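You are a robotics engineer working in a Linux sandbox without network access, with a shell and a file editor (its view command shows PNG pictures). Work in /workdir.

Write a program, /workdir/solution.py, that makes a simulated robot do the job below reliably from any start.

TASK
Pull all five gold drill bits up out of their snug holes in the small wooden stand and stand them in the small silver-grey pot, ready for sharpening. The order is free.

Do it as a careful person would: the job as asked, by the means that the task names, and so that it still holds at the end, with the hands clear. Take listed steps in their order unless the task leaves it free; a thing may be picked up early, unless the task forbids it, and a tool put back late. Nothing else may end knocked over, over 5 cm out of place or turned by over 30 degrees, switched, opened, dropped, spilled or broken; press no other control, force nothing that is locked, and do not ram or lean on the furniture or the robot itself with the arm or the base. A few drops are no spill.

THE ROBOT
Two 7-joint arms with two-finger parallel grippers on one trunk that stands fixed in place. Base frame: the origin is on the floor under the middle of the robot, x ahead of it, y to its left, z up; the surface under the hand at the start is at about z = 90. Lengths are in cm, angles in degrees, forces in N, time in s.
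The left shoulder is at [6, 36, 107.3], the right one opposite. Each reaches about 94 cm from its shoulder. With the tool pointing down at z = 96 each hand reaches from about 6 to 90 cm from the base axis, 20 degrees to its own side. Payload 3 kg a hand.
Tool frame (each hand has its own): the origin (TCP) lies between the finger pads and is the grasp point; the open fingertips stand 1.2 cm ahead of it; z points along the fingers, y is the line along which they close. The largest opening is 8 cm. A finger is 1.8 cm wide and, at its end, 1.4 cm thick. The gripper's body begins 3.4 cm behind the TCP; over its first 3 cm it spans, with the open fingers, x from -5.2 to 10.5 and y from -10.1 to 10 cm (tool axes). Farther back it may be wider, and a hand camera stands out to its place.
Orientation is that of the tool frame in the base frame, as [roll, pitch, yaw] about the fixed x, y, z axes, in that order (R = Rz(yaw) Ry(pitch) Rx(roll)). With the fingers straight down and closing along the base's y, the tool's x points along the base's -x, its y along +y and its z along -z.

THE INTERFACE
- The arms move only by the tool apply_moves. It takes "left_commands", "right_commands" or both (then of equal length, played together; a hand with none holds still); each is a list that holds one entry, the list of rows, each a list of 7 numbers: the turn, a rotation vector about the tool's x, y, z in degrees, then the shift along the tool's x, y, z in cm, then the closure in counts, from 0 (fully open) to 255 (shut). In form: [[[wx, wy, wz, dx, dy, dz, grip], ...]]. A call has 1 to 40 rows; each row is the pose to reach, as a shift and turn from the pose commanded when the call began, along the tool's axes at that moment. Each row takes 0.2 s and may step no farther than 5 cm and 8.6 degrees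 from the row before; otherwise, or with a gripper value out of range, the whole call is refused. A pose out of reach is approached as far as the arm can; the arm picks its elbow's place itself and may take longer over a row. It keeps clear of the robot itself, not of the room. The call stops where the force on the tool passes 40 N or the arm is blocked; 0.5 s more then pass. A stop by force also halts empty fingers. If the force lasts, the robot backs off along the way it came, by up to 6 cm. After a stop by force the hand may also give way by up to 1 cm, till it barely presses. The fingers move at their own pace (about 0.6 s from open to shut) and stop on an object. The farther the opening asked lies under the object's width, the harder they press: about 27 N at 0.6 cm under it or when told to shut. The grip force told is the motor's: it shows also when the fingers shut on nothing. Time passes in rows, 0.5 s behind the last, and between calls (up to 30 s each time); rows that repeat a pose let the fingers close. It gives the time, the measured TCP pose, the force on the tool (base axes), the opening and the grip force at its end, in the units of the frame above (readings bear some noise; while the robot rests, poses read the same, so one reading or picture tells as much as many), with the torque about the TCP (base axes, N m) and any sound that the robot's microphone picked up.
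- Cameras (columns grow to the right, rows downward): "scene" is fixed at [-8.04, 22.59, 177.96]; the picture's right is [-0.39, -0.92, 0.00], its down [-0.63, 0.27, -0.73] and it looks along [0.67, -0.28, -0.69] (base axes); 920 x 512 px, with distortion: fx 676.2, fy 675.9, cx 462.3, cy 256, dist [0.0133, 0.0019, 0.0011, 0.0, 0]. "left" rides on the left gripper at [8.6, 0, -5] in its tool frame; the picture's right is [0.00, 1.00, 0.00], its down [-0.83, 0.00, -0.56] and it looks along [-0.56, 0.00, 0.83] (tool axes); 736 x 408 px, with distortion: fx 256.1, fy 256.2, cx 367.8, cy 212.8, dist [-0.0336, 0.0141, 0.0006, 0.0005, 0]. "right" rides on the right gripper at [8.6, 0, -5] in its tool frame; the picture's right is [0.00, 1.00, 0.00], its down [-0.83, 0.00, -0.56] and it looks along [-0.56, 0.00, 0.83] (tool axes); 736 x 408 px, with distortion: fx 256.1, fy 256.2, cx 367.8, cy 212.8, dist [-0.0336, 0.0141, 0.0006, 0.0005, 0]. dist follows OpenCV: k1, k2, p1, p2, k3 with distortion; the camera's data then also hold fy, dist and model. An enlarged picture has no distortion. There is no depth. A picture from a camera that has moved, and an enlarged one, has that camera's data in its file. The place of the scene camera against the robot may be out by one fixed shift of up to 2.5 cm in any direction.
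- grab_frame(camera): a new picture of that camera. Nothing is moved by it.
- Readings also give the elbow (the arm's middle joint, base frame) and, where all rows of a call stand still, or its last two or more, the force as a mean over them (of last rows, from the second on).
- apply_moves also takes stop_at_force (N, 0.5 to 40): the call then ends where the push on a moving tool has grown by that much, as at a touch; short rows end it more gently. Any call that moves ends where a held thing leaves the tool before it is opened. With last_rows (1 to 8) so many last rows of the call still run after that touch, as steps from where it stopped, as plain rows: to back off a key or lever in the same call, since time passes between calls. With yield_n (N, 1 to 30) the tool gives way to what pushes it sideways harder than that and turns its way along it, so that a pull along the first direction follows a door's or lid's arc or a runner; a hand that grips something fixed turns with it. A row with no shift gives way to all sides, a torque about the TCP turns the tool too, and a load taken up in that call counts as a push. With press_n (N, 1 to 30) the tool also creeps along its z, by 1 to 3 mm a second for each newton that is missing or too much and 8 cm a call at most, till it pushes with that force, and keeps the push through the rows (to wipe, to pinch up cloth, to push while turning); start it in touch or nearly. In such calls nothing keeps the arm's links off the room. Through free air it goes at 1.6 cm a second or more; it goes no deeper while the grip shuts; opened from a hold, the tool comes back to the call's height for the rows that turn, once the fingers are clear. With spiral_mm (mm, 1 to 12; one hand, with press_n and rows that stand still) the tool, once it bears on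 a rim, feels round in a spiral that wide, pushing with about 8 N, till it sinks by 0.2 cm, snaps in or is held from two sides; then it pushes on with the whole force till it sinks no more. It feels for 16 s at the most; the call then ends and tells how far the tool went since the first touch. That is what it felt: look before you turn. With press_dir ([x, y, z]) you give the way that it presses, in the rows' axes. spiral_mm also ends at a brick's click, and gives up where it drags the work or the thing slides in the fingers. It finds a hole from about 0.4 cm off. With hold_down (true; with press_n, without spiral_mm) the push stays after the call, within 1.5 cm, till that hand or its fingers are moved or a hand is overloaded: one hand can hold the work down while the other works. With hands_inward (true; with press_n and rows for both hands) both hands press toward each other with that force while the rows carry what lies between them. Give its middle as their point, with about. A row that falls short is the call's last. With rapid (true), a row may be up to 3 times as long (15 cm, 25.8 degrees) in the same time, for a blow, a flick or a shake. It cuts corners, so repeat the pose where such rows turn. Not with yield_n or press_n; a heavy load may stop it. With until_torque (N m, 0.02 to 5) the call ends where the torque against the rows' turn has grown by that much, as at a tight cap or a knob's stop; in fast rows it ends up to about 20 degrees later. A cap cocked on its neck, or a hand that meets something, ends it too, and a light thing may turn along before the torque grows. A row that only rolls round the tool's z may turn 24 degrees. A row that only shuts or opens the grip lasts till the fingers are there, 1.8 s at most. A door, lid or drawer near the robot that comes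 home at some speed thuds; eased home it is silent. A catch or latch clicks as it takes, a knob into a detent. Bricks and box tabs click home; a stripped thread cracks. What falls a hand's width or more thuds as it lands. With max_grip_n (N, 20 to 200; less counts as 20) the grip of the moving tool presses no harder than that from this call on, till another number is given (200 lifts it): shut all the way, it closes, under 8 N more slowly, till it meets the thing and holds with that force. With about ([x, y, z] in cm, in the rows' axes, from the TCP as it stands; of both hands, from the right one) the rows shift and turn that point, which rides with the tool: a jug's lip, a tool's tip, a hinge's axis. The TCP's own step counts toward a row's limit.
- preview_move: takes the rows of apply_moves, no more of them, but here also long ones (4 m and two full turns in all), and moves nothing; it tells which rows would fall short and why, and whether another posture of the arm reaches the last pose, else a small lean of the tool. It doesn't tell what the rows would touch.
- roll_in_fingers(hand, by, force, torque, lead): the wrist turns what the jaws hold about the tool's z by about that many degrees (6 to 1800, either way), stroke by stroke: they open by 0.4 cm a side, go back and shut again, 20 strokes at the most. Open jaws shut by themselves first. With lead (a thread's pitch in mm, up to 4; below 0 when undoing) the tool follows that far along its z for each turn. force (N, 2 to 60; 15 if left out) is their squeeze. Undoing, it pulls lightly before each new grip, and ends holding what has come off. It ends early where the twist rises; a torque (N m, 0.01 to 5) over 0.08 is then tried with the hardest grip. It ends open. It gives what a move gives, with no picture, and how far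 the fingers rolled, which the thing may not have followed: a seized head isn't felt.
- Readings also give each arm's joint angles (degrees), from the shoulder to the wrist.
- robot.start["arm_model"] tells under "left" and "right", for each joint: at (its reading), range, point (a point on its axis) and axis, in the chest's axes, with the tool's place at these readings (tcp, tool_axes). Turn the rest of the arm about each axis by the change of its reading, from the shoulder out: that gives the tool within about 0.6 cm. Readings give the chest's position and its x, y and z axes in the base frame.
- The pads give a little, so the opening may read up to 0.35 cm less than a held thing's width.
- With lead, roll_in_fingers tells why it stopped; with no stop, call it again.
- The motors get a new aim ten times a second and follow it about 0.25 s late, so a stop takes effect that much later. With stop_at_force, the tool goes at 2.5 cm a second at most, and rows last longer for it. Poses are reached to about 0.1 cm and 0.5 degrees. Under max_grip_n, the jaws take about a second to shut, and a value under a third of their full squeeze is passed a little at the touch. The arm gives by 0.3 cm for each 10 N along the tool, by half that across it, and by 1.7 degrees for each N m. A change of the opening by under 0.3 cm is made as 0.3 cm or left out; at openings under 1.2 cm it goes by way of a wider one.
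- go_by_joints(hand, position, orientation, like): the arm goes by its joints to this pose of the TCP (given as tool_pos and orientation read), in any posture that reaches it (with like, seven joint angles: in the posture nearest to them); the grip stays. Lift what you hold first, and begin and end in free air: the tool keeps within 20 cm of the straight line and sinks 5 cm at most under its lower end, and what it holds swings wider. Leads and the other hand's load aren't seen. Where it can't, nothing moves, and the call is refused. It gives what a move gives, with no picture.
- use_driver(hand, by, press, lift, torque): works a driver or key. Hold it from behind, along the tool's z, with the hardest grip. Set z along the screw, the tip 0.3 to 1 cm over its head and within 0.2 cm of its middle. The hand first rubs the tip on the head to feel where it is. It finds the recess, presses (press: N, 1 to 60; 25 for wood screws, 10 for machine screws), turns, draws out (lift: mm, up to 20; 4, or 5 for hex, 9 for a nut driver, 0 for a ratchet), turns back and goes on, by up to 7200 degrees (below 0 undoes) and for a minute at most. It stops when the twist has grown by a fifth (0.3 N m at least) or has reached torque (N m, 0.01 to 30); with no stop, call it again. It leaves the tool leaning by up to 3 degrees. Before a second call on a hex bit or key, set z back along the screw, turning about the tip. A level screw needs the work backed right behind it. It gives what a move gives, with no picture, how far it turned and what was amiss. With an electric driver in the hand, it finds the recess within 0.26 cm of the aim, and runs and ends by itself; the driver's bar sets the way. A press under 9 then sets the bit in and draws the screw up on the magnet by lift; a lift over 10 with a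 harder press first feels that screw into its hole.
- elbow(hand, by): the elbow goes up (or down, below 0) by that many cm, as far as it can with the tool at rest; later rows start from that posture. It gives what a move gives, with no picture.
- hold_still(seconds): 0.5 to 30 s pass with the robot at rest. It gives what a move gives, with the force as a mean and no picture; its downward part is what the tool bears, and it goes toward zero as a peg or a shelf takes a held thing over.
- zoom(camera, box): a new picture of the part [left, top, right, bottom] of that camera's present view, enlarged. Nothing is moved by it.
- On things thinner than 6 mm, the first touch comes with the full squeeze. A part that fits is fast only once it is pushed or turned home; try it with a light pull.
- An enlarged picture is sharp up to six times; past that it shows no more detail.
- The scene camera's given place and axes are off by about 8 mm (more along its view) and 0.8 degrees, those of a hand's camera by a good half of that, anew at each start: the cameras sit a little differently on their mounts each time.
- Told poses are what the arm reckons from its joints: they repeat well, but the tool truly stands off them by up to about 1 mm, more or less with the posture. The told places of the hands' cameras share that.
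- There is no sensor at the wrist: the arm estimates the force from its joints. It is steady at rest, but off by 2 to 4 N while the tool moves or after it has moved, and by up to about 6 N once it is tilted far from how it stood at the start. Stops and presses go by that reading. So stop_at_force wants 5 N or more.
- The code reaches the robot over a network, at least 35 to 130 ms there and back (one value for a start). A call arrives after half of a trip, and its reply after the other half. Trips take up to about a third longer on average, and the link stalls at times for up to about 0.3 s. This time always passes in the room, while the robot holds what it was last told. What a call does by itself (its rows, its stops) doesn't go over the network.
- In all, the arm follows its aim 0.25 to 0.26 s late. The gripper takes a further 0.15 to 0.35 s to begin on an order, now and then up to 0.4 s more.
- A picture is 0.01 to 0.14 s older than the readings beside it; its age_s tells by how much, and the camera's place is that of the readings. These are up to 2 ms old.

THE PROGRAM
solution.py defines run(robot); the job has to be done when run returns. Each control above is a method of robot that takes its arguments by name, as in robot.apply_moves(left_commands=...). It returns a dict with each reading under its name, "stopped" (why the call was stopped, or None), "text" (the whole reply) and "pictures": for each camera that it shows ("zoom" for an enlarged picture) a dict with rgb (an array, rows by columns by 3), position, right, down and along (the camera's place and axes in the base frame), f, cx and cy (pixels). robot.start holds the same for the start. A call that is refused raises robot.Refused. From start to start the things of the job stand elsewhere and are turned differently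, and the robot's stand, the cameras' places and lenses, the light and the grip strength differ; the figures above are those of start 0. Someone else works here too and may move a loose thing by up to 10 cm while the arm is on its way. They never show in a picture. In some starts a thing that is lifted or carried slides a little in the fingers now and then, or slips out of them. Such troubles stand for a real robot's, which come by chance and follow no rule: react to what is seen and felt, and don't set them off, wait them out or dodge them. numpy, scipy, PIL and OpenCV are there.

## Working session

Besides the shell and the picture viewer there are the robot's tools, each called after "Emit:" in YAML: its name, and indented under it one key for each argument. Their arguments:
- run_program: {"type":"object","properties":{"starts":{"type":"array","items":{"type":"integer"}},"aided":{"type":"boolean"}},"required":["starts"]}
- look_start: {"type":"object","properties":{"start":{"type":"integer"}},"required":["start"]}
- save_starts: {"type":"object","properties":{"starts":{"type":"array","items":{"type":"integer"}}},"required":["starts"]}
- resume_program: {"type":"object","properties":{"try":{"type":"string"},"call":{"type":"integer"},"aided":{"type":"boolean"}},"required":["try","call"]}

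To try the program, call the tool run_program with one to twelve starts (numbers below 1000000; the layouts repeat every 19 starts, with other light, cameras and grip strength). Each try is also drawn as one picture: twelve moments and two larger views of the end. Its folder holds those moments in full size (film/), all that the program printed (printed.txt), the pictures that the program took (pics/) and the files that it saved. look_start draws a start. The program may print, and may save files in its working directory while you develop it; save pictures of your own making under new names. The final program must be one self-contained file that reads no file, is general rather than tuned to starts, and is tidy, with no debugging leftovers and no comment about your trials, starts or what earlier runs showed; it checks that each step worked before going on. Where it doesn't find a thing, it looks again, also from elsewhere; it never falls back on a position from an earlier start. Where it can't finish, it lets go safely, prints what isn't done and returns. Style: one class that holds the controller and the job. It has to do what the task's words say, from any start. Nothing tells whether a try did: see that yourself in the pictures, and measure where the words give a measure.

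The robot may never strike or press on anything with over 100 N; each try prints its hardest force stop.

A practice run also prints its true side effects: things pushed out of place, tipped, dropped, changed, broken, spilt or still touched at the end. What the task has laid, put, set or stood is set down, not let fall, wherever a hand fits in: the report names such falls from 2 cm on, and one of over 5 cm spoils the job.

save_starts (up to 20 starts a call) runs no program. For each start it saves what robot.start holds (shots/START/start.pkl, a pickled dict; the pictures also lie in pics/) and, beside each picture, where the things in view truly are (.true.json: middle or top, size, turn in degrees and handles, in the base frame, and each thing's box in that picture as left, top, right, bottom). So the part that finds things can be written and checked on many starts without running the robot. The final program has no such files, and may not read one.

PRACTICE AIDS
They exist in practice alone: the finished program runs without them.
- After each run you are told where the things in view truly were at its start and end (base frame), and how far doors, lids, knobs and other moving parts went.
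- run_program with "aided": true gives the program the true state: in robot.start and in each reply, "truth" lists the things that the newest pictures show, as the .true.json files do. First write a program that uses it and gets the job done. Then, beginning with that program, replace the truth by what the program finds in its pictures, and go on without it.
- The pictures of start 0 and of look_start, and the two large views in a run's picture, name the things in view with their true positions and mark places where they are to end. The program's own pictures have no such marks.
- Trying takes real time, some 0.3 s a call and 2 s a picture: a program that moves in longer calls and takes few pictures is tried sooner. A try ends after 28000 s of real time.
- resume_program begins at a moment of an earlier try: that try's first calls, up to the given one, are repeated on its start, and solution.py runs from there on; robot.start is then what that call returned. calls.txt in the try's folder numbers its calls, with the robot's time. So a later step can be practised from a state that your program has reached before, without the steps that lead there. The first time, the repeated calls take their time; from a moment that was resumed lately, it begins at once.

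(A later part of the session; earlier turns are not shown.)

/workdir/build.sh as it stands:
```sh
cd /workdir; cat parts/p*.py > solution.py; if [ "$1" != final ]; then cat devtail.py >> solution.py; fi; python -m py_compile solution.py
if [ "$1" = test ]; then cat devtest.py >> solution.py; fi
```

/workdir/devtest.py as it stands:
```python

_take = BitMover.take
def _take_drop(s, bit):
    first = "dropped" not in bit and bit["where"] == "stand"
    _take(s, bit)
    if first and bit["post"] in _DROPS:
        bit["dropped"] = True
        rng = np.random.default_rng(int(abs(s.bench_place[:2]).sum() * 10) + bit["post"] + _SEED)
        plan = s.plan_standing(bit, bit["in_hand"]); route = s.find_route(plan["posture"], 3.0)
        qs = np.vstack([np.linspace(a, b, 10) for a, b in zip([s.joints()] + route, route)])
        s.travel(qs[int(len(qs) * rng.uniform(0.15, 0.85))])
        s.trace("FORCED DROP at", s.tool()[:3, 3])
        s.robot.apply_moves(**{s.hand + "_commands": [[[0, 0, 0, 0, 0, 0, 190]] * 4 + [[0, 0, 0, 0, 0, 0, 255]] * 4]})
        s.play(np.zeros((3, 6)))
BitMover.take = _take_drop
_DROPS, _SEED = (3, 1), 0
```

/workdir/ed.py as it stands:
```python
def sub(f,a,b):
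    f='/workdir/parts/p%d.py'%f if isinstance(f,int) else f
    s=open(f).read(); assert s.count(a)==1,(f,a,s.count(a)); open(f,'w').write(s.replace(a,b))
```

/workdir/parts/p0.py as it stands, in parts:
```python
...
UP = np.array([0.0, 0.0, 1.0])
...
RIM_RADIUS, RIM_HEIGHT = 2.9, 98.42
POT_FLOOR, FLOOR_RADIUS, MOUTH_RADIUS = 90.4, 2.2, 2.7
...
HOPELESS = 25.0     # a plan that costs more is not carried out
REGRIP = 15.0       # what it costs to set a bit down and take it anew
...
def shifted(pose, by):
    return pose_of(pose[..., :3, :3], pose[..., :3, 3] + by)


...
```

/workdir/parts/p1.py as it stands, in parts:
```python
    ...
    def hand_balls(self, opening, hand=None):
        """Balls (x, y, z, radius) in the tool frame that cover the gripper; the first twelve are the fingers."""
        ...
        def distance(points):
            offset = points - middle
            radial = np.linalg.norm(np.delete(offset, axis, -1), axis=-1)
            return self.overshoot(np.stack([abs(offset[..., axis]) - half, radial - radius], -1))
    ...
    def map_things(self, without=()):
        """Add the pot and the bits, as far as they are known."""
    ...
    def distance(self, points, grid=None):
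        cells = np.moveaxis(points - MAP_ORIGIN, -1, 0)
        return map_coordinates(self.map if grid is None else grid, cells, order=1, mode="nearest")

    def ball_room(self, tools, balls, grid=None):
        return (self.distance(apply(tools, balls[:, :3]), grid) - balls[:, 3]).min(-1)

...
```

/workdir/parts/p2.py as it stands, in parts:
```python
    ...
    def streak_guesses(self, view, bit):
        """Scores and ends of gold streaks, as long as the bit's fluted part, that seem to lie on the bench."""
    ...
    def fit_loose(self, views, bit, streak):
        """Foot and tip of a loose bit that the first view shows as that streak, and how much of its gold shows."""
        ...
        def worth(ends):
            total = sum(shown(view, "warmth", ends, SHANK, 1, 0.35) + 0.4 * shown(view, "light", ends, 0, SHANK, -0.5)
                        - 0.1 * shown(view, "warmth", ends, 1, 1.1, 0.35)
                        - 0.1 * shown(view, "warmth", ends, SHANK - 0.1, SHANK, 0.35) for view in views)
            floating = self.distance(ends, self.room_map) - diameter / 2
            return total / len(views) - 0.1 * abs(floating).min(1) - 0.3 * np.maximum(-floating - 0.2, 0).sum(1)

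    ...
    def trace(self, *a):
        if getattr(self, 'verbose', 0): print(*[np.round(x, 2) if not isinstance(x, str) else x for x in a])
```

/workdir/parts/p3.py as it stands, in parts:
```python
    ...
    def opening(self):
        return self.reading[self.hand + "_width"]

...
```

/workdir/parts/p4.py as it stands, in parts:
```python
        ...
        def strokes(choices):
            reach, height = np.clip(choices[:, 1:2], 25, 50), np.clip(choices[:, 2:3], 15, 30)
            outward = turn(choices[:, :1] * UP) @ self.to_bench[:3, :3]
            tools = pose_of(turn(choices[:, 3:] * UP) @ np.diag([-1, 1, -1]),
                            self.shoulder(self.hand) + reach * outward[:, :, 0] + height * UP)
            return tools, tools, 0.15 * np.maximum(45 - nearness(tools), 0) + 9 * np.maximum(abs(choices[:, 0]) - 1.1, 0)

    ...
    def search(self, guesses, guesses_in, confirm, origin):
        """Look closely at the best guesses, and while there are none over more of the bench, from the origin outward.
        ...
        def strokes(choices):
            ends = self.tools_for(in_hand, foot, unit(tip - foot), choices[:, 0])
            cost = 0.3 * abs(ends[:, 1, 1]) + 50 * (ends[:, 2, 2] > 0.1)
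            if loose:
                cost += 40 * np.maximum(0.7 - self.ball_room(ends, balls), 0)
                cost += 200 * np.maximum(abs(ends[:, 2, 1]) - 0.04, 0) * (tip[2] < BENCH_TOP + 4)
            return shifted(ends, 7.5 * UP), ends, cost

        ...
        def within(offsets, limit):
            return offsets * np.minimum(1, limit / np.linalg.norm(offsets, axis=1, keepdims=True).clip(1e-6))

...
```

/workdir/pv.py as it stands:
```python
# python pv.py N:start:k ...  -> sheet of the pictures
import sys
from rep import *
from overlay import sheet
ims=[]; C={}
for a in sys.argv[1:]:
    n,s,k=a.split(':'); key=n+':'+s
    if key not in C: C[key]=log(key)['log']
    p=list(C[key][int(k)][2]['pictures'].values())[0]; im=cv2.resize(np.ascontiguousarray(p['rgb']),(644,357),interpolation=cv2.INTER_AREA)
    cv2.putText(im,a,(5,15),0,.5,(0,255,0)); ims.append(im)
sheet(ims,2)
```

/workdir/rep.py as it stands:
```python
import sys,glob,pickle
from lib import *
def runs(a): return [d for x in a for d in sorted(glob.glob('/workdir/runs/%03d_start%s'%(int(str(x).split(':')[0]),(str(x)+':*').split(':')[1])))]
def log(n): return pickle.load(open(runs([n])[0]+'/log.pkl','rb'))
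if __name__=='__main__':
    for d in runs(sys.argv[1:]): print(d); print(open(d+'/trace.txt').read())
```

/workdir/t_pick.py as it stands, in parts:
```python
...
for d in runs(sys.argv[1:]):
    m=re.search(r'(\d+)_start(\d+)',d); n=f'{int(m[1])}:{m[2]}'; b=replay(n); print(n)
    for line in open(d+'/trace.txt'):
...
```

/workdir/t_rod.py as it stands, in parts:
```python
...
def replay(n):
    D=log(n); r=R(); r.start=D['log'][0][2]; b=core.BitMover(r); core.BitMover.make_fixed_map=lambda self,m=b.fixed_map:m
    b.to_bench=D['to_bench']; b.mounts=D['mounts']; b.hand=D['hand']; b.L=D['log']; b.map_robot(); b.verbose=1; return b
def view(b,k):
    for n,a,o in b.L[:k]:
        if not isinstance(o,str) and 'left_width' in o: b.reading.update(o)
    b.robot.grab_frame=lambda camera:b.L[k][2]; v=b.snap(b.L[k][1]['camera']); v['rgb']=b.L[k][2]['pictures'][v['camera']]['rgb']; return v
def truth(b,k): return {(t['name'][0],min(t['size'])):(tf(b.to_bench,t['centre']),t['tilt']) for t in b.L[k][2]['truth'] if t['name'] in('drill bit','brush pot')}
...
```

```bash
cd /workdir; cat > /tmp/e.py <<'E'
import sys; sys.path.insert(0,'/workdir')
from ed import sub
sub(4,'''        ways += [(4, 0, bit["length"] - k) for k in (5.0, 3.0, 1.2)]
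''','''        ways += [(cost, 0, bit["length"] - rest) for cost, rest in ((4, 6.3), (10, 3.5), (10, 1.2))]
''')
sub(4,'''            cost = 20 * np.maximum(3 - self.distance(around), 0).mean(1) + 50 * (ends[:, 2, 2] > -0.9)
            return shifted(ends, 7.5 * UP), ends, cost + 5 * np.maximum(-40 - choices[:, 0], 0)
''','''            cost = 20 * np.maximum(3 - self.distance(around), 0).mean(1) + 50 * (ends[:, 2, 2] > -0.9)
            at_tip = shifted(ends, axes * np.linalg.norm(bit["in_hand"][1]))
            cost += 2 * np.maximum(4 - self.ball_room(at_tip, self.hand_balls(2)[12:]), 0)
            return shifted(ends, 7.5 * UP), ends, cost + 5 * np.maximum(-40 - choices[:, 0], 0)
''')
sub(4,'''            if plan["cost"] > HOPELESS:
                break
            camera''','''            if plan["cost"] > (HOPELESS if bit["taken_from"] == "stand" else REGRIP):
                break
            camera''')
sub(4,'''        bit.update(where="hand", in_hand=in_hand, ends=None, gripped_at=self.opening())''',
'''        bit.update(where="hand", taken_from=bit["where"], in_hand=in_hand, ends=None, gripped_at=self.opening())''')
sub(4,'''        def strokes(choices):
            foot = within(choices[:, :2], FLOOR_RADIUS - radius - 0.25)
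            lean = choices[:, 2:4] * (np.linalg.norm(choices[:, 2:4], axis=1, keepdims=True) > 0.7)
            mouth = within(foot + lean, MOUTH_RADIUS - radius - 0.35)
''','''        def strokes(choices):
            foot = within(choices[:, :2], FLOOR_RADIUS - radius - 0.25)
            lean = choices[:, 2:4] * (np.linalg.norm(choices[:, 2:4], axis=1, keepdims=True) > 0.7)
            mouth = within(foot + lean, MOUTH_RADIUS - radius - 0.35 - 0.7 * min(on_rim, 2))
''')
sub(4,'''        balls = self.hand_balls(bit["diameter"] + 0.7)

''','''        on_rim = sum(abs(place[2] - RIM_HEIGHT) < 0.9 for place in blocked)
        balls = self.hand_balls(bit["diameter"] + 0.7)

''')
sub(2,'''            floating = self.distance(ends, self.room_map) - diameter / 2
            return total / len(views) - 0.1 * abs(floating).min(1) - 0.3 * np.maximum(-floating - 0.2, 0).sum(1)
''','''            gaps = self.distance(np.linspace(ends[:, 0], ends[:, 1], 12, axis=1)) - diameter / 2
            floating = np.sort(abs(gaps).reshape(-1, 2, 6).min(2), 1)
            upright = np.linalg.norm((ends[:, 1] - ends[:, 0])[:, :2], axis=1) < 1.5
            unrest = 0.2 * floating[:, 0] + 0.3 * np.minimum(floating[:, 1], 0.6) * ~upright
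            return total / len(views) - unrest - 0.3 * np.maximum(-gaps - 0.1, 0).max(1)
''')
E
python /tmp/e.py; sh build.sh test; cat t_loose.py; cat t_stand.py | head -20
```

```text
from t_rod import *
def mkbits(b,stand):
    b.bits=[dict(diameter=core.BORES[p],length=core.bit_length(core.BORES[p]),post=p,where='stand',ends=b.seat_of(p)) for p in stand]
if __name__=='__main__':
    ims=[]
    for n,ks,d,stand in(('13:12',(78,80),.7,(0,1,2)),('13:15',(231,233),.9,(0,)),('13:8',(190,192),.8,(0,1))):
        b=replay(n); mkbits(b,stand); bit=dict(diameter=d,length=core.bit_length(d),where='bench')
        ks=[k for k in range(len(b.L)) if b.L[k][0]=='grab_frame'][-2:]; V=[view(b,k) for k in ks]
        print(n,ks,[truth(b,k).get(('d',d)) for k in ks])
        for v in V:
            t=time.time(); G=b.streak_guesses(v,bit); print([(round(s,2),e.mean(0)[:2].round(1).tolist()) for s,e in G],'%.1f'%(time.time()-t))
        if G:
            t=time.time(); bit['ends'],g=b.fit_loose(V[::-1],bit,G[0][1]); print(bit['ends'].mean(0),g,time.time()-t); b.bits.append(bit)
            ims+=[show(b,v,bit['ends'].mean(0),h=90) for v in V]
    sheet(ims,4)
import sys,time,types,glob
from lib import load,bench,tf,np
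src=''.join(open(f).read() for f in sorted(glob.glob('/workdir/parts/p*.py'))); core=types.ModuleType('core'); exec(compile(src,'core','exec'),core.__dict__)
class R: pass
def mk(i):
    r=R(); r.start=load(i); return core.BitMover(r),r.start
if __name__=='__main__':
    fm=None
    for i in map(int,sys.argv[1:]) if len(sys.argv)>1 else range(38):
        t=time.time(); b,s=mk(i); t1=time.time(); core.BitMover.make_fixed_map=lambda self,m=b.fixed_map:m
        T=bench(s['truth']); L=[]; b.trace=lambda *a:L.append(a)
        v=b.spot_stand(b.first_views.values()); 
        def err(p): return np.r_[tf(np.linalg.inv(T),p[:3])[:2],(np.degrees(p[3]-np.arctan2(T[1,0],T[0,0]))+180)%360-180]
        good=[f'{a[0][0]}{a[2]}/{a[4]:.2f}/{a[5]:.0f}' for a in L if abs(err(a[1])[:2]).max()<5]; bad=sorted([(round(a[5]),a[0][0],a[2],round(float(a[4]),2)) for a in L if abs(err(a[1])[:2]).max()>=5])[-1:]
        print(i,v and v['camera'],err(b.bench_place).round(1),good,'bad',bad,'%.1f %.1f'%(t1-t,time.time()-t1))
```

```bash
cd /workdir; cat > t_loose2.py <<'E'
from t_rod import *
from rep import runs
import re
for d in runs(sys.argv[1:]):
    m=re.search(r'(\d+)_start(\d+)',d); n=f'{int(m[1])}:{m[2]}'; b=replay(n); b.verbose=0; seen=set()
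    for line in open(d+'/trace.txt'):
        w=line.replace('[',' ').replace(']',' ').split()
        if len(w)>2 and w[2]=='loose':
            k=int(w[0]); old=np.array(w[3:9],float).reshape(2,3); L=np.linalg.norm(old[1]-old[0]); dia=round((L-5.5)/8,1)
            T=truth(b,k); t=T.get(('d',dia))
            if t is None or np.linalg.norm(t[0]-old.mean(0))>4: continue
            key=tuple(t[0].round(0))
            if key in seen: continue
            seen.add(key)
            ks=[j for j in range(k+1) if b.L[j][0]=='grab_frame'][-3:]; V=[view(b,j) for j in ks]
            b.pot=[p[:2] for kk,(p,_) in truth(b,0).items() if kk[0]=='b'][0] if any(kk[0]=='b' for kk in truth(b,0)) else None
            b.bits=[]; 
            for kk,(p,tl) in T.items():
                if kk[0]=='d' and kk[1]!=dia and p[2]>94: b.bits.append(dict(diameter=kk[1],where='pot',ends=p+np.outer([-.5,.5],[0,0,5.5+8*kk[1]])))
            b.map_things()
            bit=dict(diameter=dia,length=L,ends=None); G=b.streak_guesses(V[0],bit)
            if not G: print(n,k,'no streak'); continue
            g=min(G,key=lambda g:np.linalg.norm(g[1].mean(0)-old.mean(0)))[1]
            e,gold=b.fit_loose(V,bit,g); tl=lambda e:np.degrees(np.arccos((e[1,2]-e[0,2])/L))
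            print(n,k,'true',t[0].round(1),t[1],'old',(old.mean(0)-t[0]).round(2),'%.0f'%tl(old),'new',(e.mean(0)-t[0]).round(2),'%.0f'%tl(e),'%.2f'%gold)
E
python t_loose2.py 20 21
```

```text
20:19 68 true [-14.8  -1.1  90.3] 90 old [-0.1  -0.03 -0.01] 89 new [0.02 0.01 0.05] 90 0.85
20:19 131 true [-4.7  4.3 90.4] 90 old [0.13 0.05 0.  ] 90 new [0.13 0.11 0.06] 90 0.88
20:23 54 true [-20.1  -6.8  90.3] 90 old [-0.    0.06  0.36] 87 new [ 0.13 -0.07  0.05] 90 0.87
20:23 112 true [-6.4  2.1 90.4] 90 old [-0.09 -0.1   0.51] 91 new [-0.06 -0.07  0.22] 88 0.88
20:26 62 true [-13.    6.7  90.3] 90 old [0.01 0.   0.19] 91 new [-0.01  0.    0.05] 90 0.80
20:28 56 true [-11.4   7.4  90.3] 90 old [-0.05 -0.03  0.02] 90 new [-0.04 -0.03  0.05] 89 0.89
20:28 284 true [-18.8 -11.1  91.9] 76 old [-1.45  1.65  1.97] 123 new [-1.57  1.19 -1.45] 90 -0.03
21:19 51 true [-4.2  7.6 92.8] 64 old [ 0.02 -0.04 -0.12] 63 new [ 0.06 -0.01  0.15] 62 0.62
21:19 67 true [-4.   7.2 92.7] 64 old [-0.04 -0.21 -0.04] 63 new [ 0.08 -0.03  0.23] 62 0.53
21:19 95 true [-5.5  7.9 90.8] 85 old [-0.79 -0.49  0.14] 84 new [-1.05 -0.67  0.08] 84 0.59
21:19 117 true [-28.6  -2.6  90.3] 90 old [ 0.02 -0.01 -0.04] 91 new [0.06 0.05 0.05] 90 0.85
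21:19 190 true [-11.3   1.2  90.4] 90 old [ 0.23  0.02 -0.05] 89 new [0.15 0.01 0.05] 90 0.84
21:19 213 true [-30.2  -2.9  90.4] 90 old [0.04 0.19 0.41] 93 new [-0.01  0.28  0.05] 90 0.89
21:24 68 true [-6.4  3.6 90.8] 85 old [-0.71 -0.09  0.11] 84 new [-0.33 -0.1  -0.26] 83 0.81
21:26 51 true [-4.7  5.5 92.8] 63 old [ 0.1  -0.12  0.1 ] 63 new [ 0.08 -0.14  0.17] 62 0.61
21:26 111 true [-7.  -4.  90.9] 86 old [-1.09 -0.03  0.09] 85 new [ 0.19 -0.08 -0.46] 94 0.73
21:28 56 true [-8.   6.9 90.3] 90 old [ 0.05 -0.04  0.12] 89 new [ 0.04 -0.07  0.05] 90 0.88
21:28 121 true [-31.4  -2.8  90.4] 90 old [-0.19  0.01 -0.01] 89 new [-0.27  0.09  0.05] 90 0.88
21:28 145 true [-20.7   1.2  90.4] 90 old [ 0.04  0.09 -0.04] 91 new [0.06 0.13 0.05] 90 0.89
21:28 167 true [-20.9   1.8  90.4] 90 old [-0.04  0.04 -0.03] 91 new [0.   0.12 0.05] 91 0.89
21:28 187 true [-20.2   0.5  90.4] 90 old [ 0.02 -0.   -0.04] 91 new [0.02 0.01 0.05] 90 0.90
21:28 208 true [-19.6   3.4  90.4] 90 old [0.03 0.06 0.01] 90 new [0.05 0.1  0.05] 90 0.89
21:28 231 true [-19.2  -1.7  90.4] 90 old [0.07 0.07 0.  ] 90 new [0.06 0.09 0.05] 90 0.89
```

```bash
cd /workdir; grep -E " (loose|FORCED) " runs/020_start28/trace.txt | tr -s ' ' | tail -6 | cut -c1-140; python - <<'E'
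import sys; sys.path.insert(0,'/workdir')
from rep import *
L=log('20:28')['log']; print([k for k in range(270,300) if L[k][0]=='grab_frame'])
E
python pv.py $(python - <<'E'
import sys; sys.path.insert(0,'/workdir')
from rep import *
L=log('20:28')['log']; print(' '.join('20:28:%d'%k for k in [k for k in range(285) if L[k][0]=='grab_frame'][-4:]))
E
)
```

```text
225 462 loose [ 0.11 19.41 103.18 -0.61 26.1 94.35] [-0.08 -0.08 0.68] [ 0.81 -0.16 -0.09] [0.18]
233 472 loose [ -5.97 6.3 90.15 -16.84 8.5 90.34] [0.81 0.9 0.91] [0.89 0.77 0.72] [1.01]
271 559 FORCED DROP at [-18.22 -7.1 113.22]
284 577 loose [-17.36 -4.92 97.3 -23.08 -13.94 90.45] [-0.1 -0.02 0.99] [ 0.93 -0.06 0.01] [0.36]
296 594 loose [ -5.36 6.07 90.44 -17.77 8.77 90.5 ] [0.73 0.74 0.74] [0.64 0.65 0.66] [0.84]
314 637 loose [-18.27 -4.96 90.45 -18.99 -17.31 93.33] [0.87 0.88 0.88] [0.75 0.24 0.41] [0.9]
[276, 278, 281, 284, 288, 290, 293, 296]
```

View /tmp/a.png

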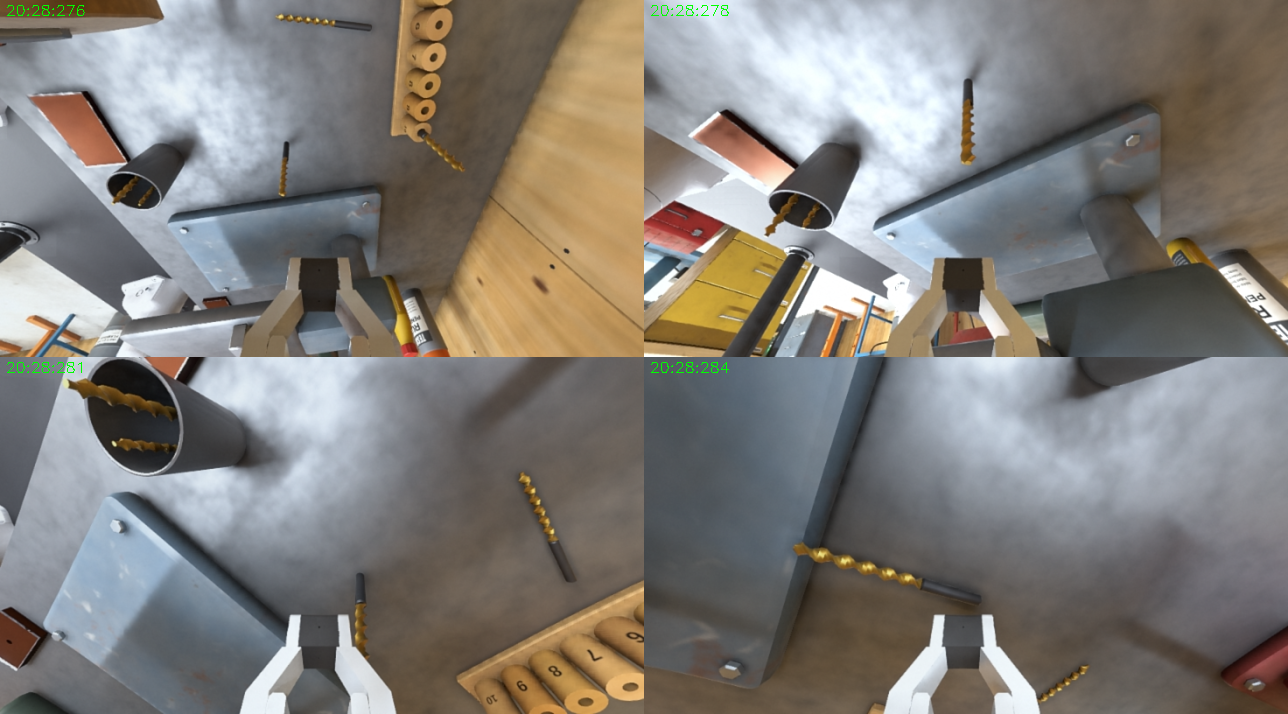

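```bash
cd /workdir; cat > /tmp/e.py <<'E'
import sys; sys.path.insert(0,'/workdir')
from ed import sub
sub(2,'''        return ends[0], gold[-2]
''','''        return ends[0], min(gold[-2], worth(ends)[0])
''')
sub(2,'''shows as that streak, and how much of its gold shows."""''','''shows as that streak, and how well the views agree."""''')
sub(4,'''            ends, gold = self.fit_loose(views, bit, guesses[0])
            if gold > 0.6:
                bit.update(where="bench", ends=ends)
            return gold > 0.6
''','''            ends, match = self.fit_loose(views, bit, guesses[0])
            if match > 0.42:
                bit.update(where="bench", ends=ends)
            return match > 0.42
''')
E
python /tmp/e.py; sh build.sh; sed -i 's/if t is None or np.linalg.norm(t\[0\]-old.mean(0))>4: continue/if t is None or np.linalg.norm(t[0]-old.mean(0))>4: t=(old.mean(0),-1)/' t_loose2.py; python t_loose2.py 20 21 | awk '{print $1,$2,$NF, ($0 ~ /\] -1 old/ ? "FALSE":"")}' | tr '\n' ';'
```

```text
20:19 68 0.85 ;20:19 131 0.88 ;20:23 54 0.87 ;20:23 112 0.88 ;20:26 54 0.31 FALSE;20:26 62 0.81 ;20:26 253 0.72 FALSE;20:26 361 0.02 FALSE;20:26 379 0.33 FALSE;20:26 388 -0.03 FALSE;20:28 56 0.89 ;20:28 136 -0.20 FALSE;20:28 175 0.12 FALSE;20:28 202 -0.04 FALSE;20:28 225 0.12 FALSE;20:28 284 -0.03 ;20:28 296 0.74 FALSE;21:19 51 0.62 ;21:19 67 0.53 ;21:19 88 0.07 FALSE;21:19 95 0.50 ;21:19 117 0.86 ;21:19 183 0.01 FALSE;21:19 190 0.83 ;21:19 213 0.88 ;21:24 61 -0.01 FALSE;21:24 68 0.75 ;21:26 51 0.61 ;21:26 111 0.69 ;21:28 56 0.88 ;21:28 121 0.88 ;21:28 145 0.89 ;21:28 167 0.89 ;21:28 187 0.90 ;21:28 208 0.89 ;21:28 231 0.89 ;
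```

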